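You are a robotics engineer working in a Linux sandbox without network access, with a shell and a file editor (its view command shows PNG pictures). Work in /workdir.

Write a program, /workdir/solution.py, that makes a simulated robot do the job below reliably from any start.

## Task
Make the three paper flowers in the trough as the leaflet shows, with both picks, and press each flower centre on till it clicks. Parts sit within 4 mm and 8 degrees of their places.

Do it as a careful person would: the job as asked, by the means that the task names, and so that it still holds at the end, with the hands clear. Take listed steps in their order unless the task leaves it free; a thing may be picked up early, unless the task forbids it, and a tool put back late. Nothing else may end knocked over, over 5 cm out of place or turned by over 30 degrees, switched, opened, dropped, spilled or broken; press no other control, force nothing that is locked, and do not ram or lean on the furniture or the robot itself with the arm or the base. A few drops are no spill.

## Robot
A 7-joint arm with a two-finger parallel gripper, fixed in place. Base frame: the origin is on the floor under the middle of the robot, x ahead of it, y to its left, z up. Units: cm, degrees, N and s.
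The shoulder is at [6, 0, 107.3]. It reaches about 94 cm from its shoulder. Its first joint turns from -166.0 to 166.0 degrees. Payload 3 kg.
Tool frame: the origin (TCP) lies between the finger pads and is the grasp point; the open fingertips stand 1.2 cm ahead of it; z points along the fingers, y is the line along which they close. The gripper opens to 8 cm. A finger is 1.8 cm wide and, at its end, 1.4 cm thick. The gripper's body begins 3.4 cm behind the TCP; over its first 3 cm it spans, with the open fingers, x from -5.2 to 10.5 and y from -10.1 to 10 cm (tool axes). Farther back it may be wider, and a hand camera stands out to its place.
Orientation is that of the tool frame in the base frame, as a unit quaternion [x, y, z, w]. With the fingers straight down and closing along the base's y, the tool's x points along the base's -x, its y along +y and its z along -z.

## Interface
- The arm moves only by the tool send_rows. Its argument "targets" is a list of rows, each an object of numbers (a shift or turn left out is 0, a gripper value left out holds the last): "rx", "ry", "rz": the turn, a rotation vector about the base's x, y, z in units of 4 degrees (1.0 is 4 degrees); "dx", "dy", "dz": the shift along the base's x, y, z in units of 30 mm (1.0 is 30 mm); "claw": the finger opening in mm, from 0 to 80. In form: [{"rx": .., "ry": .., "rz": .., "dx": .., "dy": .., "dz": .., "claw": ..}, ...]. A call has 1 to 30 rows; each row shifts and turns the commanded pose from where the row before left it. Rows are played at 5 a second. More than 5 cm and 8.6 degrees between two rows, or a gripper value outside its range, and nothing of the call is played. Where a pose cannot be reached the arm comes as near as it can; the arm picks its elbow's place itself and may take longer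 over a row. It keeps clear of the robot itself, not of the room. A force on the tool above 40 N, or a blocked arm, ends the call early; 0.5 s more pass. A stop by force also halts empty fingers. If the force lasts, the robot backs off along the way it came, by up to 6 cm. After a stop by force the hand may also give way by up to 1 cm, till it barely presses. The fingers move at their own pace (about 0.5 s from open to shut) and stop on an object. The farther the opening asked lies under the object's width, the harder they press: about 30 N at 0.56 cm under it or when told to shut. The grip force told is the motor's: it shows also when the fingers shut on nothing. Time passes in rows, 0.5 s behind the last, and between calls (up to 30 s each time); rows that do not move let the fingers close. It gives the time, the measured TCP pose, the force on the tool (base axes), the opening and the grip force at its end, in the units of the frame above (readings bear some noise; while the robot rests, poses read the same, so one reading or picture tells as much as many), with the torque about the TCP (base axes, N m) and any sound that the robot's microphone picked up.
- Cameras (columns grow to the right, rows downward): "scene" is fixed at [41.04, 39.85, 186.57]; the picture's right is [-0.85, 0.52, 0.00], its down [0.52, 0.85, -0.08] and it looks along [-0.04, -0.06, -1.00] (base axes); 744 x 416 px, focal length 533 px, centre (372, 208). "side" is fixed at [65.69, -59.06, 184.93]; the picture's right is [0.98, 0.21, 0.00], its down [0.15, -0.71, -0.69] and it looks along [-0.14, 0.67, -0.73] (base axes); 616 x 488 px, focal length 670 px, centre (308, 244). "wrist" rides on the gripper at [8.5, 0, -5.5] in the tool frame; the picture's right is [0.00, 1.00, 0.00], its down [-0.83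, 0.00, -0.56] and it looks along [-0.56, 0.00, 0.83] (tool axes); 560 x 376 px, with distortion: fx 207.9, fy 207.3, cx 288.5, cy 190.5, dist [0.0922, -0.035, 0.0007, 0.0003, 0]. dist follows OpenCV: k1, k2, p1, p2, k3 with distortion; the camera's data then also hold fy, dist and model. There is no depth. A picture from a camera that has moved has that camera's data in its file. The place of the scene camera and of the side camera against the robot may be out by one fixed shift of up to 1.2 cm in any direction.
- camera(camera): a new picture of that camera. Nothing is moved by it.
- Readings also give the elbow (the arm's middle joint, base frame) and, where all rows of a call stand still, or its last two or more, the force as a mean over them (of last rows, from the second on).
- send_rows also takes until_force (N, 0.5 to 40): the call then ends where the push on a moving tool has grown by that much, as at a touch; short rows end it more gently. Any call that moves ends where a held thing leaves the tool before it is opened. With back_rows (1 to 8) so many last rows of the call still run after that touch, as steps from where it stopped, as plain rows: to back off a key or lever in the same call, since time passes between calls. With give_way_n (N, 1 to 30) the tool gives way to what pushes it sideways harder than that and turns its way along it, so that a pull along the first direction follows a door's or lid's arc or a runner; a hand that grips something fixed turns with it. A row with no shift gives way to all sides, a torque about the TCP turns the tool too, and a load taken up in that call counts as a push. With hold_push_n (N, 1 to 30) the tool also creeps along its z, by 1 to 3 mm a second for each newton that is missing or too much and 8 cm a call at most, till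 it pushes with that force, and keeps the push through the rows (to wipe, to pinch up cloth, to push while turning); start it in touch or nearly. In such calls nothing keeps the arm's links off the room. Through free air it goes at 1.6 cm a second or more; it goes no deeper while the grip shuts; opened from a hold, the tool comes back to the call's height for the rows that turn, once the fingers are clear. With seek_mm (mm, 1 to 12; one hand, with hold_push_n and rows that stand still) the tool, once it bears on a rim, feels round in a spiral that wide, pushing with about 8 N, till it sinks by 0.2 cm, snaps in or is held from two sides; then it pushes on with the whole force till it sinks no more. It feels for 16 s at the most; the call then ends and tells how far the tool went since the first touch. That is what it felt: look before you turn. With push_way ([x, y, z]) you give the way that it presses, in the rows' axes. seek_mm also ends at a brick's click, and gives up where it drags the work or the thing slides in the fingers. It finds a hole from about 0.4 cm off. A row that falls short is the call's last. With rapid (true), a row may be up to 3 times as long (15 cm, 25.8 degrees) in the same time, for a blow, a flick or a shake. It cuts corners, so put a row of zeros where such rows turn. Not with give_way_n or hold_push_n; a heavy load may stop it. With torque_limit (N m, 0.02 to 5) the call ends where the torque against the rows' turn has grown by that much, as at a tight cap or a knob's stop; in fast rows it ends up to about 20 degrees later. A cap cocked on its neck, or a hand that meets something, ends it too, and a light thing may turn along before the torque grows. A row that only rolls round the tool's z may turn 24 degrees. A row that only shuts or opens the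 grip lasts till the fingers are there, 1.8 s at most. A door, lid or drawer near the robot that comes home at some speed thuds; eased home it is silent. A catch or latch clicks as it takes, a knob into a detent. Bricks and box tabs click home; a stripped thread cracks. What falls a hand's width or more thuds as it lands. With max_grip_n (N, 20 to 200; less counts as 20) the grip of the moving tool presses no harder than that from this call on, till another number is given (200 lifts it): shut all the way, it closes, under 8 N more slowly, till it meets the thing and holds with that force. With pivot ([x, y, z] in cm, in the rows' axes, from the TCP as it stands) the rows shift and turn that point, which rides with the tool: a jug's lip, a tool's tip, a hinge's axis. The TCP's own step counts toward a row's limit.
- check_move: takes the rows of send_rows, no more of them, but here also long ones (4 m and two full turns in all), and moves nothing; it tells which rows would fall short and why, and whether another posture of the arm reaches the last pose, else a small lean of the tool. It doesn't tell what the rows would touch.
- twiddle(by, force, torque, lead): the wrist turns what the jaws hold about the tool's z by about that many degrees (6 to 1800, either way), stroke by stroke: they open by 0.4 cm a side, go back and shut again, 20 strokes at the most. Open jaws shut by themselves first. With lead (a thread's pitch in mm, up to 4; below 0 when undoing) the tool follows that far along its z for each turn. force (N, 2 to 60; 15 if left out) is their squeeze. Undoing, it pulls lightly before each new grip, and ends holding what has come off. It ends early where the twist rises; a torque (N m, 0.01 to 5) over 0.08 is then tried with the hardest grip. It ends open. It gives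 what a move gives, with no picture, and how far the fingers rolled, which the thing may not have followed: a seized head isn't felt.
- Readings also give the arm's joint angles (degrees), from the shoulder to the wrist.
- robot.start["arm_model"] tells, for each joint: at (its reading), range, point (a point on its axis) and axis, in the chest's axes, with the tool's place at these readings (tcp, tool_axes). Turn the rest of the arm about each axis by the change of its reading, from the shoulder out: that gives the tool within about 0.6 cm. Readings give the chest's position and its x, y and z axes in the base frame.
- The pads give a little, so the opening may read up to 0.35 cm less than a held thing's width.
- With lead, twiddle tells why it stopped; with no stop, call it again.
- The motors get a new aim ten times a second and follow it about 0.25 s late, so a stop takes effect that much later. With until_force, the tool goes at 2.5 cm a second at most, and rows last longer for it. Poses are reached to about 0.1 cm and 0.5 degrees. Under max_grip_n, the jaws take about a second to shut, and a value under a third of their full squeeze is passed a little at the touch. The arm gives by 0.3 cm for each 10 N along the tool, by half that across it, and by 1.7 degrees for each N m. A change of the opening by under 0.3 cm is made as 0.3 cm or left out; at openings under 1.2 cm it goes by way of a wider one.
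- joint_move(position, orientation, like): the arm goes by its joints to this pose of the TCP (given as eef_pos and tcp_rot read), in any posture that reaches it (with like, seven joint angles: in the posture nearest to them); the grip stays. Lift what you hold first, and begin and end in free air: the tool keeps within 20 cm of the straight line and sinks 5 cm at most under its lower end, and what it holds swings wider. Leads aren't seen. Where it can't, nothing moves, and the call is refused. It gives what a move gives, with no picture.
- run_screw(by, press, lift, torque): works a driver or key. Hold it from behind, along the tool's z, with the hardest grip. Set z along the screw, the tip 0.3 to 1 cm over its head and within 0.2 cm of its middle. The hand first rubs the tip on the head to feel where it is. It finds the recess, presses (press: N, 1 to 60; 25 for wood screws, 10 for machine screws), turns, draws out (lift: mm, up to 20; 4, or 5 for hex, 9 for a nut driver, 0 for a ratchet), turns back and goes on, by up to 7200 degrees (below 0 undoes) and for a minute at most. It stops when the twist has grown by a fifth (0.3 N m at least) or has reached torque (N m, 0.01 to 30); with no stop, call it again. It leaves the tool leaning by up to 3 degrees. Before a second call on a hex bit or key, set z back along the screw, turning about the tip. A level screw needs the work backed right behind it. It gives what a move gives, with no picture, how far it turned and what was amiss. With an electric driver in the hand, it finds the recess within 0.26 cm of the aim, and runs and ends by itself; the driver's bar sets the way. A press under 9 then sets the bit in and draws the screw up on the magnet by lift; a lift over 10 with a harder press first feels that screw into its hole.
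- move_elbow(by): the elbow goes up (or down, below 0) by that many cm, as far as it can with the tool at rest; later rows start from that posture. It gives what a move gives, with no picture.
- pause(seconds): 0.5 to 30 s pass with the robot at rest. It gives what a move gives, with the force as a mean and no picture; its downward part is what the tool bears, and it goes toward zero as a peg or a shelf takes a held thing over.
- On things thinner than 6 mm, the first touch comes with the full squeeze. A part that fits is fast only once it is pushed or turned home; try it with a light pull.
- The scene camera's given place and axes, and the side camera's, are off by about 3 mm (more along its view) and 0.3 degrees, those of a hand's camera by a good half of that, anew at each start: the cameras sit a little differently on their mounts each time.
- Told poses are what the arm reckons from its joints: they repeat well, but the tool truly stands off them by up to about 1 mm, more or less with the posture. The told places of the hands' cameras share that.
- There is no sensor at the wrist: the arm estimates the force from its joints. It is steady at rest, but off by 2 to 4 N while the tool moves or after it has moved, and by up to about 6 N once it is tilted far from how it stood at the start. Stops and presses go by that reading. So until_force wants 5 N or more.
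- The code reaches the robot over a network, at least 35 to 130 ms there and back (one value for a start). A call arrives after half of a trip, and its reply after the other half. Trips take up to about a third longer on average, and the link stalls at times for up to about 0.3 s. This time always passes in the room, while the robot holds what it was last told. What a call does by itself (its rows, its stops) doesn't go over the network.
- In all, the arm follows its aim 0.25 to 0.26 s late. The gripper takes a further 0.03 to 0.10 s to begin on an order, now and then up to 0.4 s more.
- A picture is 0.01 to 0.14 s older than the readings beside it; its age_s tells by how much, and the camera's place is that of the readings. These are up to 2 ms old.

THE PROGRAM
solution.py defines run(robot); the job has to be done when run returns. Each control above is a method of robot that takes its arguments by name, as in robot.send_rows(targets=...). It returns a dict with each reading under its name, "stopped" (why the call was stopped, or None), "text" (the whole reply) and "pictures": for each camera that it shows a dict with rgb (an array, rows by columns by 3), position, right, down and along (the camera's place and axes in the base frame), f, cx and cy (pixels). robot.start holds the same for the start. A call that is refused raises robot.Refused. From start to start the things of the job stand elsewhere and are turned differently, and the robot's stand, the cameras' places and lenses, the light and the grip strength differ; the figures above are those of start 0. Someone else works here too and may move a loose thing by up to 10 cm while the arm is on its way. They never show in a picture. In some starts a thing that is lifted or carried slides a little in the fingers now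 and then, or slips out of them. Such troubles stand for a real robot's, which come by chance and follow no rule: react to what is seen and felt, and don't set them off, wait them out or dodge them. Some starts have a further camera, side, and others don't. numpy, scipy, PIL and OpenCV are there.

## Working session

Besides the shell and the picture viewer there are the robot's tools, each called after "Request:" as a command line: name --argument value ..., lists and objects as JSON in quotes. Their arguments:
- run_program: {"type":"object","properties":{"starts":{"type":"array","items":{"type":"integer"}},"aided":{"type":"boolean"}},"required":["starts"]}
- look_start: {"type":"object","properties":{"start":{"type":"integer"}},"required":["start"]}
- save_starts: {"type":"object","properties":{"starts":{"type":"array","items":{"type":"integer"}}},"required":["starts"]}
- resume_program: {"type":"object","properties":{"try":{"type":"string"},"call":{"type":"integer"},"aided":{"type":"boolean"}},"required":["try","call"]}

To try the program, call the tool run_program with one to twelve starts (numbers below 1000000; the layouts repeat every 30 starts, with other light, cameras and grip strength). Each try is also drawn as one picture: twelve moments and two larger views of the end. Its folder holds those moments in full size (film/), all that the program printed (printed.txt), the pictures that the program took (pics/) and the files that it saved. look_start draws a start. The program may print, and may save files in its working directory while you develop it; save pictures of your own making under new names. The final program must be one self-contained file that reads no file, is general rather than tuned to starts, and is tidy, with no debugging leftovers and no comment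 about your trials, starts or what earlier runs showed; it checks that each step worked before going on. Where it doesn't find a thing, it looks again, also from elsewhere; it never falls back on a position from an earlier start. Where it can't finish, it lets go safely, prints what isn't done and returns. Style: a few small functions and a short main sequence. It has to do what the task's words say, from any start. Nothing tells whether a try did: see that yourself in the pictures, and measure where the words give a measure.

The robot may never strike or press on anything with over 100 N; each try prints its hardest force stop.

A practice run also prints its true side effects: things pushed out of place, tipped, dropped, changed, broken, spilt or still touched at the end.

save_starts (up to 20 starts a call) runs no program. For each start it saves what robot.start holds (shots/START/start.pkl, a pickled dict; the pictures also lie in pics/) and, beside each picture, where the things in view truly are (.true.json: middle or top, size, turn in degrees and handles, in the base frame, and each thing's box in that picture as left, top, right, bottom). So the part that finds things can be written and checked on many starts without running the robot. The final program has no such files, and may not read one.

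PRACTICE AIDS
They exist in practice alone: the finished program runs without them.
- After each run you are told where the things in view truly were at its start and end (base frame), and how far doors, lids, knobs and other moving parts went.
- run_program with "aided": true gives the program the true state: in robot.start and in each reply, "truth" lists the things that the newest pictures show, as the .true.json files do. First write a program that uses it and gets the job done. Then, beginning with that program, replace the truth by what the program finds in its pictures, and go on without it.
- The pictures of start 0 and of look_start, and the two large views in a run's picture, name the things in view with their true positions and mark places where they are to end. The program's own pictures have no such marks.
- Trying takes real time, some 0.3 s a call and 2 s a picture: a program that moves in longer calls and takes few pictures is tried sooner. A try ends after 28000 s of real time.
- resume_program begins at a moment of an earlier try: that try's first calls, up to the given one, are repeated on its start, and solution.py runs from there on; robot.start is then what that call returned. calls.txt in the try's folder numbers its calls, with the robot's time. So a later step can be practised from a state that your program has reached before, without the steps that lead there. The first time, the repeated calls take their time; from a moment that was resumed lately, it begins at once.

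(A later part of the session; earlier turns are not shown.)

```bash
cd /workdir && cat src/a_geometry.py src/b_things.py
```

```text
"""Makes the three paper flowers and sets both picks, as the leaflet shows.

Every thing has a small model of convex pieces. Its pose is found by fitting the model's outline to
the wrist camera's pictures: on the table, in the hand and in its place. Units are cm and degrees.
"""
import contextlib
import copy
import itertools

import cv2
import numpy as np
from numpy.linalg import inv, norm
from scipy.spatial.transform import Rotation

TABLE, TRAY_FLOOR, PEG_TOP, OVER_ALL = 75.0, 75.5, 76.3, 90.5
SHOULDER = np.array([6.0, 0.0, 107.3])


class Trouble(Exception):
    """A step did not work out."""


# ---------------------------------------------------------------- poses (4 x 4 matrices)

def shift(x=0.0, y=0.0, z=0.0):
    pose = np.eye(4)
    pose[:3, 3] = x, y, z
    return pose


def turn(x=0.0, y=0.0, z=0.0):
    pose = np.eye(4)
    pose[:3, :3] = Rotation.from_rotvec([x, y, z], degrees=True).as_matrix()
    return pose


def turn_of(pose):
    return Rotation.from_matrix(pose[:3, :3]).as_rotvec(degrees=True)


def carry(pose, points):
    return np.asarray(points) @ pose[:3, :3].T + pose[:3, 3]


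def placed_at(pose, position):
    return shift(*(position - pose[:3, 3])) @ pose


def bearing(vector):
    return np.degrees(np.arctan2(vector[1], vector[0]))


def tilt_of(pose):
    return np.degrees(np.arccos(np.clip(pose[2, 2], -1, 1)))


def level(pose):
    return shift(*pose[:3, 3]) @ turn(z=bearing(pose[:3, 0]))


def hand_at(position, heading, lean=0.0):
    """Fingers down, the camera looking along the heading, the fingers tipped that way by lean."""
    return shift(*position) @ turn(z=heading) @ turn(y=180 - lean)


# ---------------------------------------------------------------- shapes (lists of convex pieces)

def box(xs, ys, zs):
    return np.array([(x, y, z) for x in xs for y in ys for z in zs], float)


def lathe(*profile):
    a = np.linspace(0, 2 * np.pi, 24, endpoint=False)
    return np.vstack([np.c_[r * np.cos(a), r * np.sin(a), np.full(len(a), z)] for r, z in profile])


def spun(piece, count):
    return [carry(turn(z=360 * k / count), piece) for k in range(count)]


def bounds(pieces):
    return np.array([box(*zip(piece.min(0), piece.max(0))) for piece in pieces])


def pick_shape(*lobes):
    heads = [np.array([(x, y, z) for x, z in lobe for y in (-0.15, 0.15)]) for lobe in lobes]
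    return [box((-0.4, 0.4), (-0.15, 0.15), (0, 4))] + [piece for head in heads for piece in spun(head, 2)]


def stem_shape(length):
    return [lathe((0.3, 0), (0.45, 0.15), (0.45, 4)), lathe((0.35, 4), (0.35, length - 2.4)),
            lathe((0.24, length - 2.4), (0.24, length - 0.18), (0.12, length))]


def leaf_shape():
    rib = (0.6, 0.2, 0.33), (1.07, 0.7, 0.46), (1.85, 0.75, 0.68), (2.83, 0, 0.95)
    blade = np.vstack([box((x,), (-y, y), (z - 0.1, z)) for x, y, z in rib])
    return [lathe((0.7, 0), (0.7, 0.9))] + spun(blade, 2)


def ring_shape(petals, radius, height, tip_length, half_width):
    a = np.linspace(-np.pi / 2, np.pi / 2, 11)
    x, y = np.r_[radius - tip_length * (1 - np.cos(a)), 0.5, 0.5], np.r_[half_width * np.sin(a), -0.3, 0.3]
    z = 0.1 + (height - 0.1) * ((np.hypot(x, y) - 0.5) / (radius - 0.5)) ** 1.4
    return [lathe((0.6, 0), (0.6, 0.8))] + spun(np.r_[np.c_[x, y, z], np.c_[x, y, z - 0.06]], petals)


def hand_shape(gap):
    """Both fingers, the hand's body, the camera with its stalk, and the wrist, in the tool frame."""
    y = gap / 2
    tip = box((-0.92, 0.92), (y, y + 1.4), (-0.7, 1.15))
    link = np.r_[box((-0.92, 0.92), (y + 0.8, y + 1.9), (-0.5,)), box((-1.2, 1.2), (y + 0.8, y + 2.9), (-3.4,))]
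    return spun(tip, 2) + spun(link, 2) + [
        box((-2.3, 2.3), (-10.2, 10.2), (-3.4, -5)), box((-3.3, 3.3), (-10.2, 10.2), (-5, -12)),
        box((-5.3, 0), (-4.5, 4.5), (-3.6, -12)), box((7.2, 11.6), (-2.3, 2.3), (-4.6, -9.5)),
        box((0, 11), (-2, 2), (-6.2, -12)), box((-6.5, 6.5), (-6.5, 6.5), (-11, -30))]


TABLE_TOP, FLOOR = box((-300, 300), (-300, 300), (0, TABLE)), box((-12.8, 12.8), (-14.8, 14.8), (0, 0.5))
PEGS = np.array([box((-0.55, 0.55), (-0.55, 0.55), (0.5, 2)) + (x, y, 0)
                 for x in (-8.5, 0, 8.5) for y in (-8.5, 0, 8.5)])

# Hue with its tolerance, and the ranges of saturation and brightness, with the table taken as white.
COLOURS = {
    'red': (0, 9, .4, .8, .35, 1.15), 'teal': (186, 12, .3, .75, .3, 1.15), 'green': (100, 9, .28, .65, .3, 1.1),
    'light green': (84, 9, .3, .65, .5, 1.25), 'dark green': (135, 16, .22, .65, .15, .65),
    'light brown': (22, 7, .3, .62, .35, .9), 'pink': (331, 14, .18, .55, .55, 1.35),
    'yellow': (50, 7, .36, .8, .5, 1.35), 'blue': (211, 8, .3, .65, .5, 1.4), 'white': (230, 999, 0, .06, .8, 1.4),
    'orange': (28, 7, .5, .85, .5, 1.3), 'purple': (265, 10, .3, .65, .3, 1.15), 'brown': (15, 8, .24, .55, .15, .68),
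    'cream': (50, 14, .07, .24, .36, 1.35), 'clay': (18, 6, .27, .62, .55, 1.2), 'soil': (45, 8, .11, .26, .6, 1.1),
    'dark': (0, 999, 0, 1, 0, .5), 'wood': (36, 6, .26, .55, .45, 1.1), 'slate': (225, 28, .09, .28, .4, .95),
    'grey': (0, 999, 0, .07, .38, 1.4), 'print': (0, 999, .24, .8, .4, 1.1), 'gleam': (0, 999, 0, .06, .8, 1.4)}


# How a lying part may be taken: the spots (place along it, the hand's turn, cost), the hand's rolls, and the
# fingertips' depths under its axis.
WHEN_LYING = {'pick': ([(5.05, 0, 0), (1.6, 0, 2), (2.86, 90, 3)], (0,), (0.22,)),
              'stem': ([(5.2, 0, 0), (6.5, 0, 0.4), (8.2, 0, 0.8), (1.5, 0, 1.2)], (0, 4, -4), (0.38,)),
              'centre': ([(0.7, side, 6 * (side % 90 > 0)) for side in range(0, 180, 30)], (0,), (0.6, 0.15, -0.1))}


class Thing:
    """Something on the table. Its pose is kept relative to its host, once it sits in or on one."""

    def __init__(self, name, colours, pieces, turns, solid=None, marks=None):
        self.name, self.colours, self.pieces, self.turns, self.marks = name, colours, pieces, turns, marks
        self.solid, self.edge = bounds(solid or pieces), colours
        corners = np.vstack(pieces)
        self.middle, self.size = (corners.min(0) + corners.max(0)) / 2, np.ptp(corners, axis=0)
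        self.host = self.local = self.home = self.last_place = None

    @property
    def pose(self):
        return self.host.pose @ self.local if self.host else self.local

    def put(self, pose, host=None):
        self.host, self.local = host, inv(host.pose) @ pose if host else pose
        if pose is not None:
            self.last_place = pose[:3, 3]

    def holds(self, point):
        """Tells whether the point is over it."""
        return (abs(carry(inv(self.pose), point) - self.middle) < self.size / 2)[:2].all()

    def spins(self):
        """The turns about its axis that leave it looking the same (a round thing has turns = 0)."""
        return [turn(z=angle) for angle in np.arange(0, 360, 360 / (self.turns or 24))]


class Part(Thing):
    """A piece of the kit: where it goes (seat, in its base's frame) and how the jaws take it."""

    def __init__(self, kind, colour, pieces, turns, base, seat, depth, grip_height, width, grip_turn=0):
        super().__init__(f'{colour} {kind}', [colour], pieces, turns)
        self.kind, self.base, self.seat, self.depth = kind, base, seat, depth
        self.grip, self.span, self.width = shift(z=grip_height) @ turn(z=grip_turn), width, width
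        self.angle, self.offset, self.taken = 0.0, 0.0, False
        self.misses = self.searches = self.set_downs = 0
        self.offsets = itertools.cycle((0.12, -0.12, 0, 0.22, -0.22))
        if colour == 'cream':
            self.colours += ['gleam']

    def width_in(self, grasp):
        """How far apart the jaws stand in this grasp. A pick may also be held end to end, or by its shaft."""
        if self.kind == 'pick' and grasp[2, 3] < 4:
            return self.size[2] if abs(grasp[2, 1]) > 0.7 else 0.8
        return self.span

    def rests(self):
        """The ways it can rest on the table: a list of poses each for standing, for lying, and for lying on edge."""
        groups = [[turn(z=angle) for angle in range(0, 360 // (self.turns or 360), 12)]]
        if self.kind in WHEN_LYING:
            groups.append([shift(z=self.size[1] / 2) @ turn(z=angle) @ turn(x=90) for angle in range(0, 360, 12)])
        if self.kind == 'pick':
            groups.append([shift(z=1.2) @ turn(z=angle) @ turn(y=90) for angle in range(0, 360, 12)])
        return [[shift(z=TABLE + 0.25) @ rest for rest in group] for group in groups]

    def tumbles(self, height):
        """The ways it can be caught in a flower, with its middle at this height: one list for each tilt."""
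        return [[shift(z=height) @ turn(z=angle) @ turn(x=tilt) @ turn(z=spin) @ shift(*-self.middle)
                 for angle in range(0, 360, 30) for spin in range(0, 360 // (self.turns or 360), 18)]
                for tilt in (15, 40, 65, 90)]

    def grasps(self):
        """Poses of the hand on the part, in groups that hold it alike, each group with a cost."""
        pose = self.pose
        if tilt_of(pose) > 15 + 35 * (self.kind != 'centre') and self.kind in WHEN_LYING:
            spots, rolls, depths = WHEN_LYING[self.kind]
            ways = itertools.product(depths, rolls, spots, (0, 180), (-43, -35, 22, 12, 0, -20))
            for depth, roll, (place, side, cost), flip, lean in ways:
                corner = carry(pose, (0, 0, place)) - (0, 0, depth - 0.03 * abs(roll))
                hand = hand_at(corner, bearing(pose[:3, 2]) + side + flip, lean) @ turn(roll)
                yield cost + abs(roll) / 4 + 7 * depths.index(depth), [hand @ shift(-0.92 * np.sign(lean), 0, -1.15)]
            return
        leans, offsets = (0, 7, -7, 14, -14, 21, -21, 28, -32), [(0, 0, 0)]
        if self.kind == 'stem':
            leans += (35,)
        if self.kind in ('leaves', 'ring'):
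            offsets += [(0, 0, 0.38)] + [(0, y, 0.38) for y in (0.5, -0.5) if self.kind == 'leaves']
        if self.kind == 'centre':
            leans, offsets = leans + (-43,), [(0, y, z) for z in (0, 0.35) for y in (0, 0.35, -0.35)]
        for lean, offset, side in itertools.product(leans, offsets, (90, -90)):
            grip = self.grip @ hand_at(offset, side, lean)
            yield 2 * norm(offset), [pose @ spin @ grip for spin in self.spins()]


def make_trough():
    holes = [lathe((0.44, 4.47)) + (x, 0.6, 0) for x in (-7.5, 0, 7.5)]
    slots = [box((x - 0.47, x + 0.47), (-2.16, -1.84), (4.47,)) for x in (-3.75, 3.75)]
    body = box((-11.62, 11.62), (-3.94, 3.94), (0, 4.83))
    trough = Thing('trough', ['clay', 'soil'], [body], 1, marks=holes + slots)
    trough.edge = ['clay']
    return trough


def make_tray():
    rims = spun(box((12.8, 13.5), (-15.5, 15.5), (0, 1)), 2) + spun(box((-13.5, 13.5), (14.8, 15.5), (0, 1)), 2)
    return Thing('tray', ['slate'], [box((-13.4, 13.4), (-15.4, 15.4), (0, 1))], 2, solid=rims)


def make_racks():
    """The two racks, in their tray's frame, and the places where a stem or a pick can stand in them."""
    racks = Thing('racks', ['wood'], [box((-7.5, 11.5), (-10.5, -7.5), (0.5, 2.5)),
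                                      box((-4.25, 8.75), (-1.3, 1.3), (0.5, 1.9))], 1)
    racks.places = {'stem': [shift(x, -9, 0.5) for x in (-4.5, 2, 8.5)], 'pick': [shift(x, 0, 0.5) for x in (-1.5, 6)]}
    return racks


def make_leaflet():
    """It is found by its large coloured panel. Its y axis runs up the sheet."""
    panel, sheet = box((0.8, 19), (2.2, 8.4), (0,)), box((-21, 21), (0, 31), (-4, 0))
    return Thing('leaflet', ['print'], [panel], 1, solid=[sheet])


def make_parts(trough):
    """The leaflet's steps, in its order."""
    heart = pick_shape([(0, 3.4), (.45, 3.74), (.99, 4.27), (1.28, 4.94), (1.09, 5.53), (.52, 5.72), (0, 5.22)])
    butterfly = pick_shape([(0, 4), (.91, 4.49), (1.4, 5.17), (1.13, 5.72), (.57, 5.56), (0, 4.9)],
                           [(0, 3.7), (.86, 3.43), (1.19, 3.75), (.91, 4.49), (0, 4.5)])
    parts = [Part('pick', 'red', heart, 2, trough, shift(-3.75, -2, 2.1), 2.5, 5.5, 2.6),
             Part('pick', 'teal', butterfly, 2, trough, shift(3.75, -2, 2.1), 2.5, 5.5, 2.8)]
    stems = [Part('stem', colour, stem_shape(length), 0, trough, shift(x, 0.6, 2.1), 2.5, length - 2.4, 0.7)
             for colour, x, length in (('light green', -7.5, 8.8), ('dark green', 0, 11.8), ('light brown', 7.5, 10.3))]
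    parts += sorted(stems, key=lambda stem: -stem.size[2])
    parts += [Part('leaves', 'green', leaf_shape(), 2, stem, shift(z=4) @ turn(z=20), stem.size[2] - 4, 1.2, 1.4, 90)
              for stem in stems]
    large = ('pink', 6, 5.6, .85, 1.18), ('yellow', 10, 5.6, .81, .69), ('blue', 5, 5.42, .82, 1.31)
    small = ('white', 6, 4, .54, .79), ('orange', 8, 4, .57, .62), ('purple', 5, 3.87, .57, .89)
    for rings, radius, height, depth in (large, 2.8, 1.16, 2.4), (small, 2, 1.05, 1.6):
        for stem, (colour, petals, width, *outline) in zip(stems, rings):
            ring = Part('ring', colour, ring_shape(petals, radius, height, *outline), petals, stem,
                        shift(z=stem.size[2] - depth), depth, 1.3, width)
            ring.grip = shift(x=(radius - width / 2) * (petals % 2)) @ ring.grip
            parts.append(ring)
    dome = [lathe((0.8, 0), (0.8, 1.25), (0.72, 1.41), (0.4, 1.53), (0, 1.6))]
    return parts + [Part('centre', colour, dome, 0, stem, shift(z=stem.size[2] - 0.8), 0.8, 1.5, 1.6)
                    for stem, colour in zip(stems, ('yellow', 'brown', 'cream'))]
```

```bash
cd /workdir && cat src/c_vision.py src/d_arm.py
```

```text
# ---------------------------------------------------------------- seeing

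MOUNT = shift(8.5, 0, -5.47) @ turn(y=-34) @ turn(z=90)
FLAT = (1, 1, 0.05, 0.1, 0.1, 15)
CLOSE = (5, 3, 2, 1.5)


def sample(image, uv):
    uv = np.float32(uv)
    return cv2.remap(np.float32(image), uv[..., 0], uv[..., 1], cv2.INTER_LINEAR, borderMode=cv2.BORDER_REPLICATE)


def grown(mask, pixels):
    return cv2.dilate(np.uint8(mask), cv2.getStructuringElement(cv2.MORPH_ELLIPSE, (2 * pixels + 1,) * 2)) > 0


def filled(polygons, size):
    mask = np.zeros(size, np.uint8)
    for uv in polygons:
        cv2.fillConvexPoly(mask, np.int32(cv2.convexHull(np.float32(uv)) * 16), 1, shift=4)
    return mask > 0


def tint_of(pixels):
    return np.median(pixels / pixels[:, 1:2], axis=0)


def white_of(pixels, usual, leeway):
    """The colour of the table, which is the brightest of the greys. Where it is overexposed, the usual tint stays."""
    greyness = (pixels / usual).min(1) / (pixels / usual).max(1)
    greys = pixels[(greyness > 1 - 3 * leeway) | (pixels.min(1) > 235)]
    if len(greys) < 100:
        return usual
    table = greys[greys[:, 1] >= np.percentile(greys[:, 1], 55)]
    tint = np.clip(tint_of(table / usual), 1 - leeway, 1 + leeway) if np.median(table.max(1)) < 247 else 1
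    return usual * tint * max(np.median(table[:, 1]) / usual[1], 0.85)


class View:
    """A wrist picture, straightened and colour-balanced, with the poses of the camera and the tool."""

    def __init__(self, picture, gap, mount_error, whites=()):
        told = shift(*picture['position'])
        told[:3, :3] = np.transpose([picture['right'], picture['down'], picture['along']])
        self.tool = told @ inv(MOUNT)
        self.camera = self.tool @ shift(*mount_error) @ MOUNT
        self.lens = np.array([[picture['f'], 0, picture['cx']], [0, picture['fy'], picture['cy']], [0, 0, 1]])
        self.size = picture['rgb'].shape[:2]
        maps = cv2.initUndistortRectifyMap(self.lens, np.array(picture['dist']), None, self.lens, self.size[::-1], 5)
        rgb = cv2.remap(np.float32(picture['rgb']), *maps, cv2.INTER_CUBIC).clip(1)
        self.hidden = grown(rgb.max(2) <= 1, 3) | grown(self.silhouette(hand_shape(gap)[:5], self.tool), 2)
        self.hidden[[0, -1]] = self.hidden[:, [0, -1]] = True
        # The colours are kept near those of earlier pictures. At first, the grey fingertips tell the light's tint.
        usual = np.median(whites, axis=0) if whites else tint_of(rgb[self.silhouette(hand_shape(gap)[:2], self.tool)])
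        self.white = white_of(rgb[~self.hidden], usual, 0.03 if whites else 0.06)
        self.rgb = np.float32(np.minimum(rgb / self.white, 255 / self.white.max()))
        self.hsv = cv2.cvtColor(cv2.GaussianBlur(self.rgb, (0, 0), 0.7), cv2.COLOR_RGB2HSV)
        # In an overexposed picture, a colour with a clipped channel is less sure.
        self.doubt = 1 + 1.2 * (rgb.max(2) > 248) * (rgb.min(2) < 238) * (self.white.max() > 255)
        self.likenesses = {}

    def from_tool(self):
        """The same picture, for measuring in the tool frame. In the hand's shadow white looks grey."""
        view = copy.copy(self)
        view.camera = inv(self.tool) @ self.camera
        view.likenesses = dict.fromkeys(('white', 'gleam'), self.likeness(['grey']))
        return view

    def hiding(self, mask):
        view = copy.copy(self)
        view.hidden = self.hidden | grown(mask, 2)
        return view

    def project(self, points):
        p = carry(inv(self.camera), points)
        return (p[..., :2] / np.maximum(p[..., 2:], 1)) @ self.lens[:2, :2] + self.lens[:2, 2]

    def at_height(self, uv, z):
        ray = self.camera[:3, :3] @ inv(self.lens) @ [*uv, 1]
        return self.camera[:3, 3] + ray * (z - self.camera[2, 3]) / min(ray[2], -0.05)

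    def scale(self, point):
        """Pixels for each cm at that point."""
        return self.lens[0, 0] / max(carry(inv(self.camera), point)[2], 4)

    def silhouette(self, pieces, pose):
        return filled([self.project(carry(pose, piece)) for piece in pieces], self.size)

    def likeness(self, colours):
        """How well each pixel matches one of these colours, from 0 to 1."""
        for colour in set(colours) - set(self.likenesses):
            hue, tolerance, s0, s1, v0, v1 = COLOURS[colour]
            h, s, v = cv2.split(self.hsv)
            off = [((h - hue + 180) % 360 - 180) / tolerance, (s - s.clip(s0, s1)) / (0.012 + 0.16 * s0),
                   (v - v.clip(v0, v1)) / 0.1]
            self.likenesses[colour] = np.exp(-np.square(off / self.doubt).sum(0) / 2)
            if colour == 'gleam':
                # Lit cream is as white as the table, but it is brighter than all round it.
                brighter = cv2.morphologyEx(v, cv2.MORPH_TOPHAT, np.ones((31, 31)))
                self.likenesses[colour] *= np.clip((brighter - 0.025) / 0.04, 0, 1)
        return np.max([self.likenesses[colour] for colour in colours], axis=0)


def outline(view, pieces, pose, above):
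    """Points along the visible outline, in the base frame, with their outward normals in the picture."""
    points, normals = [], []
    for piece in pieces:
        corners = carry(pose, piece)
        uv = view.project(corners)
        a = cv2.convexHull(np.float32(uv), returnPoints=False)[:, 0]
        b = np.roll(a, -1)
        length = norm(uv[b] - uv[a], axis=1) + 1e-9
        steps = np.interp(np.arange(0, length.sum(), 2), np.r_[0, length.cumsum()], np.arange(len(a) + 1))
        k = steps.astype(int) % len(a)
        points.append(corners[a[k]] + (steps % 1)[:, None] * (corners[b[k]] - corners[a[k]]))
        normals.append((uv[b] - uv[a])[k, ::-1] * [1, -1] / length[k, None])
    points, normals = np.vstack(points), np.vstack(normals)
    uv = view.project(points)[None]
    covered = sample(view.silhouette(pieces, pose), uv + 2 * normals)[0] + 9 * sample(view.hidden, uv)[0]
    free = (covered < 0.5) & (carry(inv(pose), points)[:, 2] > above)
    return points[free], normals[free]


def find_edges(view, colours, uv, normals, reach):
    """How far along each normal the thing's colour ends, in pixels, and how clear that edge is."""
    t = np.arange(-reach - 2.5, reach + 2.6, 0.5)
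    at = uv[:, None] + normals[:, None] * t[:, None]
    aside = 0.8 * normals[:, None, ::-1] * [1, -1]
    rgb = sum(sample(view.rgb, at + k * aside) for k in (-1, 0, 1)) / 3
    step = norm(rgb[:, 4:] - rgb[:, :-4], axis=2)[:, 2:-2]
    like = sample(view.likeness(colours), at)
    worth = (step * like[:, :-8] * (1 - 0.7 * like[:, 8:]))[:, 1:-1] * (1 - 0.5 * (t[5:-5] / reach) ** 2)
    worth *= (step[:, 1:-1] >= step[:, :-2]) & (step[:, 1:-1] >= step[:, 2:])
    i, k = np.arange(len(uv)), worth.argmax(1)
    a, b, c = step[i, k], step[i, k + 1], step[i, k + 2]
    return t[5:-5][k] + np.clip((c - a) / (8 * b - 4 * a - 4 * c + 1e-9), -0.5, 0.5), np.minimum(worth[i, k] / 0.05, 1)


def fit(thing, pose, views, spread, frame=None, above=-9, reaches=(8, 5, 3, 2, 1.5)):
    """Moves the pose till its outline lies on the edges seen; gives it and the share of the outline that does.

    spread is how far the pose may be off along and about the axes of frame. What lies lower on the thing
    than above is not used. A seventh unknown takes up how much blur widens the outline.
    """
    frame = shift(*pose[:3, 3]) if frame is None else frame
    stiffness = np.diag(1 / np.r_[spread[:3], np.radians(spread[3:]), 0.25] ** 2)
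    layers = [(thing.pieces, thing.edge)] + ([(thing.marks, ['dark'])] if thing.marks else [])
    change, moved = np.zeros(7), pose
    for reach in reaches:
        slopes, misses, clear = [np.zeros((0, 7))], [[]], [[]]
        for view, (pieces, colours) in itertools.product(views, layers):
            points, normals = outline(view, pieces, moved, above)
            if len(points):
                miss, clearness = find_edges(view, colours, view.project(points), normals, reach)
                p = carry(inv(view.camera), points)
                pull = np.c_[normals, -(normals * p[:, :2]).sum(1) / p[:, 2]] * view.lens[0, 0] / p[:, 2:]
                pull = pull @ view.camera[:3, :3].T @ frame[:3, :3]
                slopes.append(np.c_[pull, np.cross(carry(inv(frame), points) - change[:3], pull), np.ones(len(p))])
                misses.append(miss - change[6])
                clear.append(clearness)
        slopes, misses, clear = map(np.concatenate, (slopes, misses, clear))
        step = np.zeros(7)
        for softness in reach, reach / 2, reach / 3:
            weighted = slopes.T * clear / (1 + ((misses - slopes @ step) / softness) ** 2) ** 2
            step = np.linalg.solve(weighted @ slopes + stiffness, weighted @ misses - stiffness @ change)
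        change += step
        moved = frame @ shift(*change[:3]) @ turn(*np.degrees(change[3:6])) @ inv(frame) @ pose
    return moved, np.sum(clear * (abs(misses - slopes @ step) < 1)) / max(len(clear), 10)


def best_fit(thing, poses, views, spread, enough=0.8, favour=0.0, **options):
    """The fit from the first of these poses, unless that is not good enough and another is better by favour."""
    first = fit(thing, poses[0], views, spread, **options)
    others = [fit(thing, pose, views, spread, **options) for pose in poses[1:] if first[1] < enough]
    return max([first] + [other for other in others if other[1] > first[1] + favour], key=lambda result: result[1])


def fit_resting(thing, pose, views, spread, reaches=(8, 5, 3, 2), **options):
    """A fit for a thing whose height is known about as well as pictures tell it: each of the two counts half."""
    known = fit(thing, pose, views, (*spread[:2], 0.002, *spread[3:]), reaches=reaches, **options)[0]
    free, share = fit(thing, known, views, spread, reaches=(2, 1.5, 1.5), **options)
    return placed_at(free, (known + free)[:3, 3] / 2), share


def seen_share(view, thing, pose, above=-9):
    return fit(thing, pose, [view], (0.05,) * 6, above=above, reaches=(2, 1.5))[1]


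def slide(view, thing, pose, radius, ignore=False):
    """Shifts the pose sideways to where its silhouette best covers the thing's colour; gives a score too."""
    middle = carry(pose, thing.middle)
    polygons = [view.project(carry(pose, piece)) for piece in thing.pieces]
    band, reach = int(np.clip(0.6 * view.scale(middle), 3, 8)), int(radius * view.scale(middle)) + 1
    corner = np.floor(np.vstack(polygons).min(0)) - band - 1
    size = np.int32(np.vstack(polygons).max(0) - corner) + band + 2
    if size.max() > 900:
        return 0.0, pose
    inside = filled([uv - corner for uv in polygons], size[::-1])
    around = grown(inside, band) & ~grown(inside, 1)
    like = np.float32(np.where(view.hidden | ignore, 0.2, view.likeness(thing.colours)))
    window = cv2.warpAffine(like, np.c_[np.eye(2), reach - corner], size + 2 * reach, borderValue=0.2)
    scores = cv2.matchTemplate(window, np.float32(inside / max(inside.sum(), 1) - around / around.sum()), cv2.TM_CCORR)
    _, score, _, best = cv2.minMaxLoc(scores)
    return score, shift(*(view.at_height(view.project(middle) + best - reach, middle[2]) - middle)) @ pose


def merit(view, thing, pose, share, ignore=False):
    """How well the thing matches at this pose, by its edges, its colour and its dark marks: 0 to 1."""
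    score = share * slide(view, thing, pose, 0, ignore)[0]
    if thing.marks:
        spots = view.project(carry(pose, [mark.mean(0) for mark in thing.marks]))
        score *= np.clip(1.4 - 1.2 * sample(view.hsv[..., 2], spots[None]).mean(), 0.1, 1)
    return score


def find(view, thing, rests, near, radius, spread, ignore=False):
    """The best match within radius of near, for the thing resting in one of these ways: (merit, pose)."""
    height = np.mean([carry(rest, thing.middle)[2] for rest in rests])
    blur = max(np.sort(thing.size)[1] * view.scale([*near[:2], height]) / 3, 1.5)
    like = np.float32(view.likeness(thing.colours) * ~(view.hidden | ignore))
    blobs = cv2.GaussianBlur(like, (0, 0), blur) - 0.7 * cv2.GaussianBlur(like, (0, 0), 2.5 * blur)
    peaks = np.argwhere((blobs == cv2.dilate(blobs, np.ones((int(3 * blur),) * 2))) & (blobs > 0.03))
    spots = [view.at_height((u, v), height) for v, u in sorted(peaks, key=lambda peak: -blobs[tuple(peak)])]
    matches = []
    for spot in [spot for spot in spots if norm(spot[:2] - near[:2]) < radius][:8]:
        for reach in thing.size.max() / 2, thing.size.max() / 5:
            poses = [shift(*(spot - carry(rest, thing.middle))[:2]) @ rest for rest in rests]
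            tries = sorted((slide(view, thing, pose, reach, ignore) for pose in poses), key=lambda t: -t[0])
            spot = carry(tries[0][1], thing.middle)
        matches += tries[:2]
    results = [(0.0, None)]
    for _, pose in sorted(matches, key=lambda match: -match[0])[:6]:
        pose, share = fit(thing, pose, [view], spread)
        if norm((carry(pose, thing.middle) - near)[:2]) < radius + 3:
            results.append((merit(view, thing, pose, share, ignore), pose))
    return max(results, key=lambda result: result[0])


def locate(part, views, near, radius, caught=False):
    """The best match for a part that may stand or lie at any height, from two pictures: (merit, pose)."""
    tilt, results = 1 if part.kind == 'centre' and not caught else 10, [(0.0, None)]
    for view, rests in itertools.product(views, part.tumbles(near[2]) if caught else part.rests()):
        pose = find(view, part, rests, near, radius, FLAT)[1]
        if pose is not None:
            middle = carry(pose, part.middle)
            poses = [shift(*(view.at_height(view.project(middle), middle[2] + z) - middle)) @ pose
                     for z in np.arange(0, 5, 0.8)]
            pose, share = best_fit(part, poses, views, (1, 1, 1, tilt, tilt, 15), frame=shift(*middle))
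            if carry(pose, np.vstack(part.pieces))[:, 2].min() > TABLE - 0.6 and norm(middle - SHOULDER) < 100:
                results.append((np.mean([merit(other, part, pose, share) for other in views]), pose))
    return max(results, key=lambda result: result[0])


def patches(view, colour):
    """The rectangles round large patches of a colour on the table, with the colour taken more or less strictly."""
    for least in 0.4, 0.8, 0.12:
        mask = np.uint8((view.likeness([colour]) > least) & ~view.hidden)
        mask = cv2.morphologyEx(mask, cv2.MORPH_OPEN, np.ones((3, 3)))
        for border in cv2.findContours(mask, cv2.RETR_EXTERNAL, cv2.CHAIN_APPROX_SIMPLE)[0]:
            if cv2.contourArea(border) > 900:
                yield cv2.minAreaRect(np.float32([view.at_height(uv, TABLE + 0.9)[:2] for uv in border[:, 0]]))


def find_trays(view):
    """The poses of the trays, each begun from a slate-coloured patch of about their size."""
    tray, poses = make_tray(), []
    for middle, size, angle in patches(view, 'slate'):
        if 18 < min(size) and max(size) < 36 and all(norm(pose[:2, 3] - middle) > 18 for pose in poses):
            starts = [shift(*middle, TABLE) @ turn(z=angle + spin) @ shift(x, y)
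                      for x, y in ((0, 0), (0, 2), (0, -2), (2, 0), (-2, 0)) for spin in (0, 90)]
            pose, share = best_fit(tray, starts, [view], FLAT)
            note('tray', share, pose)
            poses += [level(pose)] * int(share > 0.55)
    return poses


def mount_error(view, gap):
    """How far the camera sits off its told place, from where it sees the dark fingertips."""
    tips = Thing('fingertips', ['dark'], spun(box((-0.96, 0.96), (gap / 2, gap / 2 + 0.88), (-0.46, 0.9)), 2), 2)
    view.hidden = view.silhouette([box((-0.9, 0.9), (-gap / 2 - 0.1, gap / 2 + 0.1), (-0.4, 0.85))], view.tool)
    pose, share = fit(tips, view.tool, [view], (0.3,) * 3 + (0.01,) * 3, view.tool, reaches=(10, 7, 5, 3, 2, 1.5))
    return -(inv(view.tool) @ pose)[:3, 3], share


# ---------------------------------------------------------------- moving

def raised(pose, height):
    return shift(z=height) @ pose


def heading_of(pose):
    """Where the hand's camera looks, unwrapped into the range that the wrist can turn through."""
    away = bearing(pose[:3, 3] - SHOULDER)
    return away + (bearing(pose[:3, 1]) - 90 - away + 140) % 360 - 140


def path(start, end, step=3.0):
    """Poses that ease from start to end, rolling the way that the wrist allows."""
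    swing, way = heading_of(end) - heading_of(start), end[:3, 3] - start[:3, 3]
    rest = turn_of(end @ inv(start @ turn(z=-swing)))
    count = int(max(norm(way) / step, (abs(swing) + norm(rest)) / 5)) + 1
    return [placed_at(turn(*(t * rest)) @ start @ turn(z=-t * swing), start[:3, 3] + t * way)
            for t in (1 - np.cos(np.linspace(0, np.pi, count + 1)[1:])) / 2]


def strain(pose):
    """How awkward the arm finds a pose, by its stretch, its wrist's twist and the lean. Under 1.3 is easy."""
    away, along = pose[:3, 3] - SHOULDER, pose[:3, 2]
    outward = away * [1, 1, 0] - along * (away[:2] @ along[:2])
    stretch = norm(away - 20.7 * along - 8.8 * outward / norm(outward))
    lean = 180 - tilt_of(pose)
    twist = abs(heading_of(pose) - bearing(away) - 40) + min(lean, 25)
    return twist / 200 + 0.06 * max(twist - 110, 0) + max(stretch - 68, 0) ** 2 + 0.04 * lean


def clearance(boxes, others):
    """The least gap between two sets of boxes, each given by its eight corners (below 0 where they overlap)."""
    def gaps(first, second):
        axes = first[:, [4, 2, 1]] - first[:, :1]
        axes /= norm(axes, axis=2, keepdims=True)
        own, other = np.einsum('iak,ick->iac', axes, first), np.einsum('iak,jck->ijac', axes, second)
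        return np.maximum(other.min(3) - own.max(2)[:, None], own.min(2)[:, None] - other.max(3)).max(2)
    return np.maximum(gaps(boxes, others), gaps(others, boxes).T).min()


class Arm:
    """Moves the robot. aim is the pose last commanded, pose the one measured."""

    def __init__(self, robot):
        self.robot, self.mount_error, self.whites = robot, np.zeros(3), []
        self.clicked = self.stuck = False
        self.take(robot.start, True)

    def take(self, reply, stopped):
        self.reply, self.gap = reply, reply['finger_gap']
        self.pose = shift(*reply['eef_pos'])
        self.pose[:3, :3] = Rotation.from_quat(reply['tcp_rot']).as_matrix()
        if stopped:
            self.aim = self.pose

    def rows_to(self, poses):
        """Rows through these poses, rounded as the robot rounds them, and the pose at which they end."""
        rows, aim = [], self.aim
        for pose in poses:
            step, swing = (pose - aim)[:3, 3].round(2), turn_of(pose @ inv(aim)).round(1)
            rows.append(dict(zip(('dx', 'dy', 'dz', 'rx', 'ry', 'rz'), np.r_[step / 3, swing / 4].tolist())))
            aim = placed_at(turn(*swing) @ aim, aim[:3, 3] + step)
        return rows, aim

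    def reaches(self, pose):
        """Tells whether the arm can come down to this pose from above. The robot is asked where in doubt."""
        over = raised(pose, max(OVER_ALL + 4 - pose[2, 3], 0))
        if max(strain(pose), strain(over)) < 1.3:
            return True
        poses = path(self.aim, over)
        rows = self.rows_to(poses[::len(poses) // 20 + 1] + [over, pose, raised(pose, -0.5)])[0]
        return 'would fall short' not in self.robot.check_move(targets=rows)

    def play(self, poses, gap=None, **options):
        """Sends rows through these poses; tells whether all were played."""
        for first in range(0, len(poses), 30):
            rows, self.aim = self.rows_to(poses[first:first + 30])
            if gap is not None:
                rows[0]['claw'] = float(np.clip(10 * gap, 0, 80))
            reply = self.robot.send_rows(targets=rows, **options)
            self.take(reply, reply['stopped'])
            self.clicked |= 'snap' in reply['text'] or 'click' in reply['text']
            note('rows', self, len(rows), gap, options)
            if reply['stopped']:
                return False
        return True

    def go(self, pose, gap=None, step=3.0, **options):
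        """Moves through free air."""
        for _ in range(4):
            played = self.play(path(self.aim, pose, step), gap, **options)
            if played and norm((self.pose - pose)[:3, 3]) < 0.6:
                return
            if not played and 'left the tool' not in self.reply['stopped']:
                raise Trouble('the hand met something')
            self.aim = self.pose
        self.stuck = True
        raise Trouble('a pose is out of reach')

    def settle(self, pose):
        """Spirals in on a nearby pose, which frees the joints' friction and lands closer than a straight move."""
        spiral = [shift(*(0.025 * k * np.array([np.cos(2.1 * k), np.sin(2.1 * k)]))) @ pose for k in range(8, -1, -1)]
        for _ in range(3):
            if self.play(path(self.aim, pose)[:-1] + spiral) and norm((self.pose - pose)[:3, 3]) < 0.1:
                break
            self.aim = self.pose

    def jaws(self, gap, force=20):
        self.play([self.aim], gap, max_grip_n=force)

    def swing_to(self, pose):
        """Goes to the pose by the joints, into a posture with the elbow up, if the robot can."""
        away, quaternion = bearing(pose[:3, 3] - SHOULDER), Rotation.from_matrix(pose[:3, :3]).as_quat()
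        with contextlib.suppress(self.robot.Refused):
            self.take(self.robot.joint_move(position=pose[:3, 3].tolist(), orientation=quaternion.tolist(),
                                            like=[away, -30, 0, 140, 0, 65, away]), True)

    def look(self):
        view = View(self.robot.camera(camera='wrist')['pictures']['wrist'], self.gap, self.mount_error, self.whites)
        self.whites.append(view.white)
        return view
```

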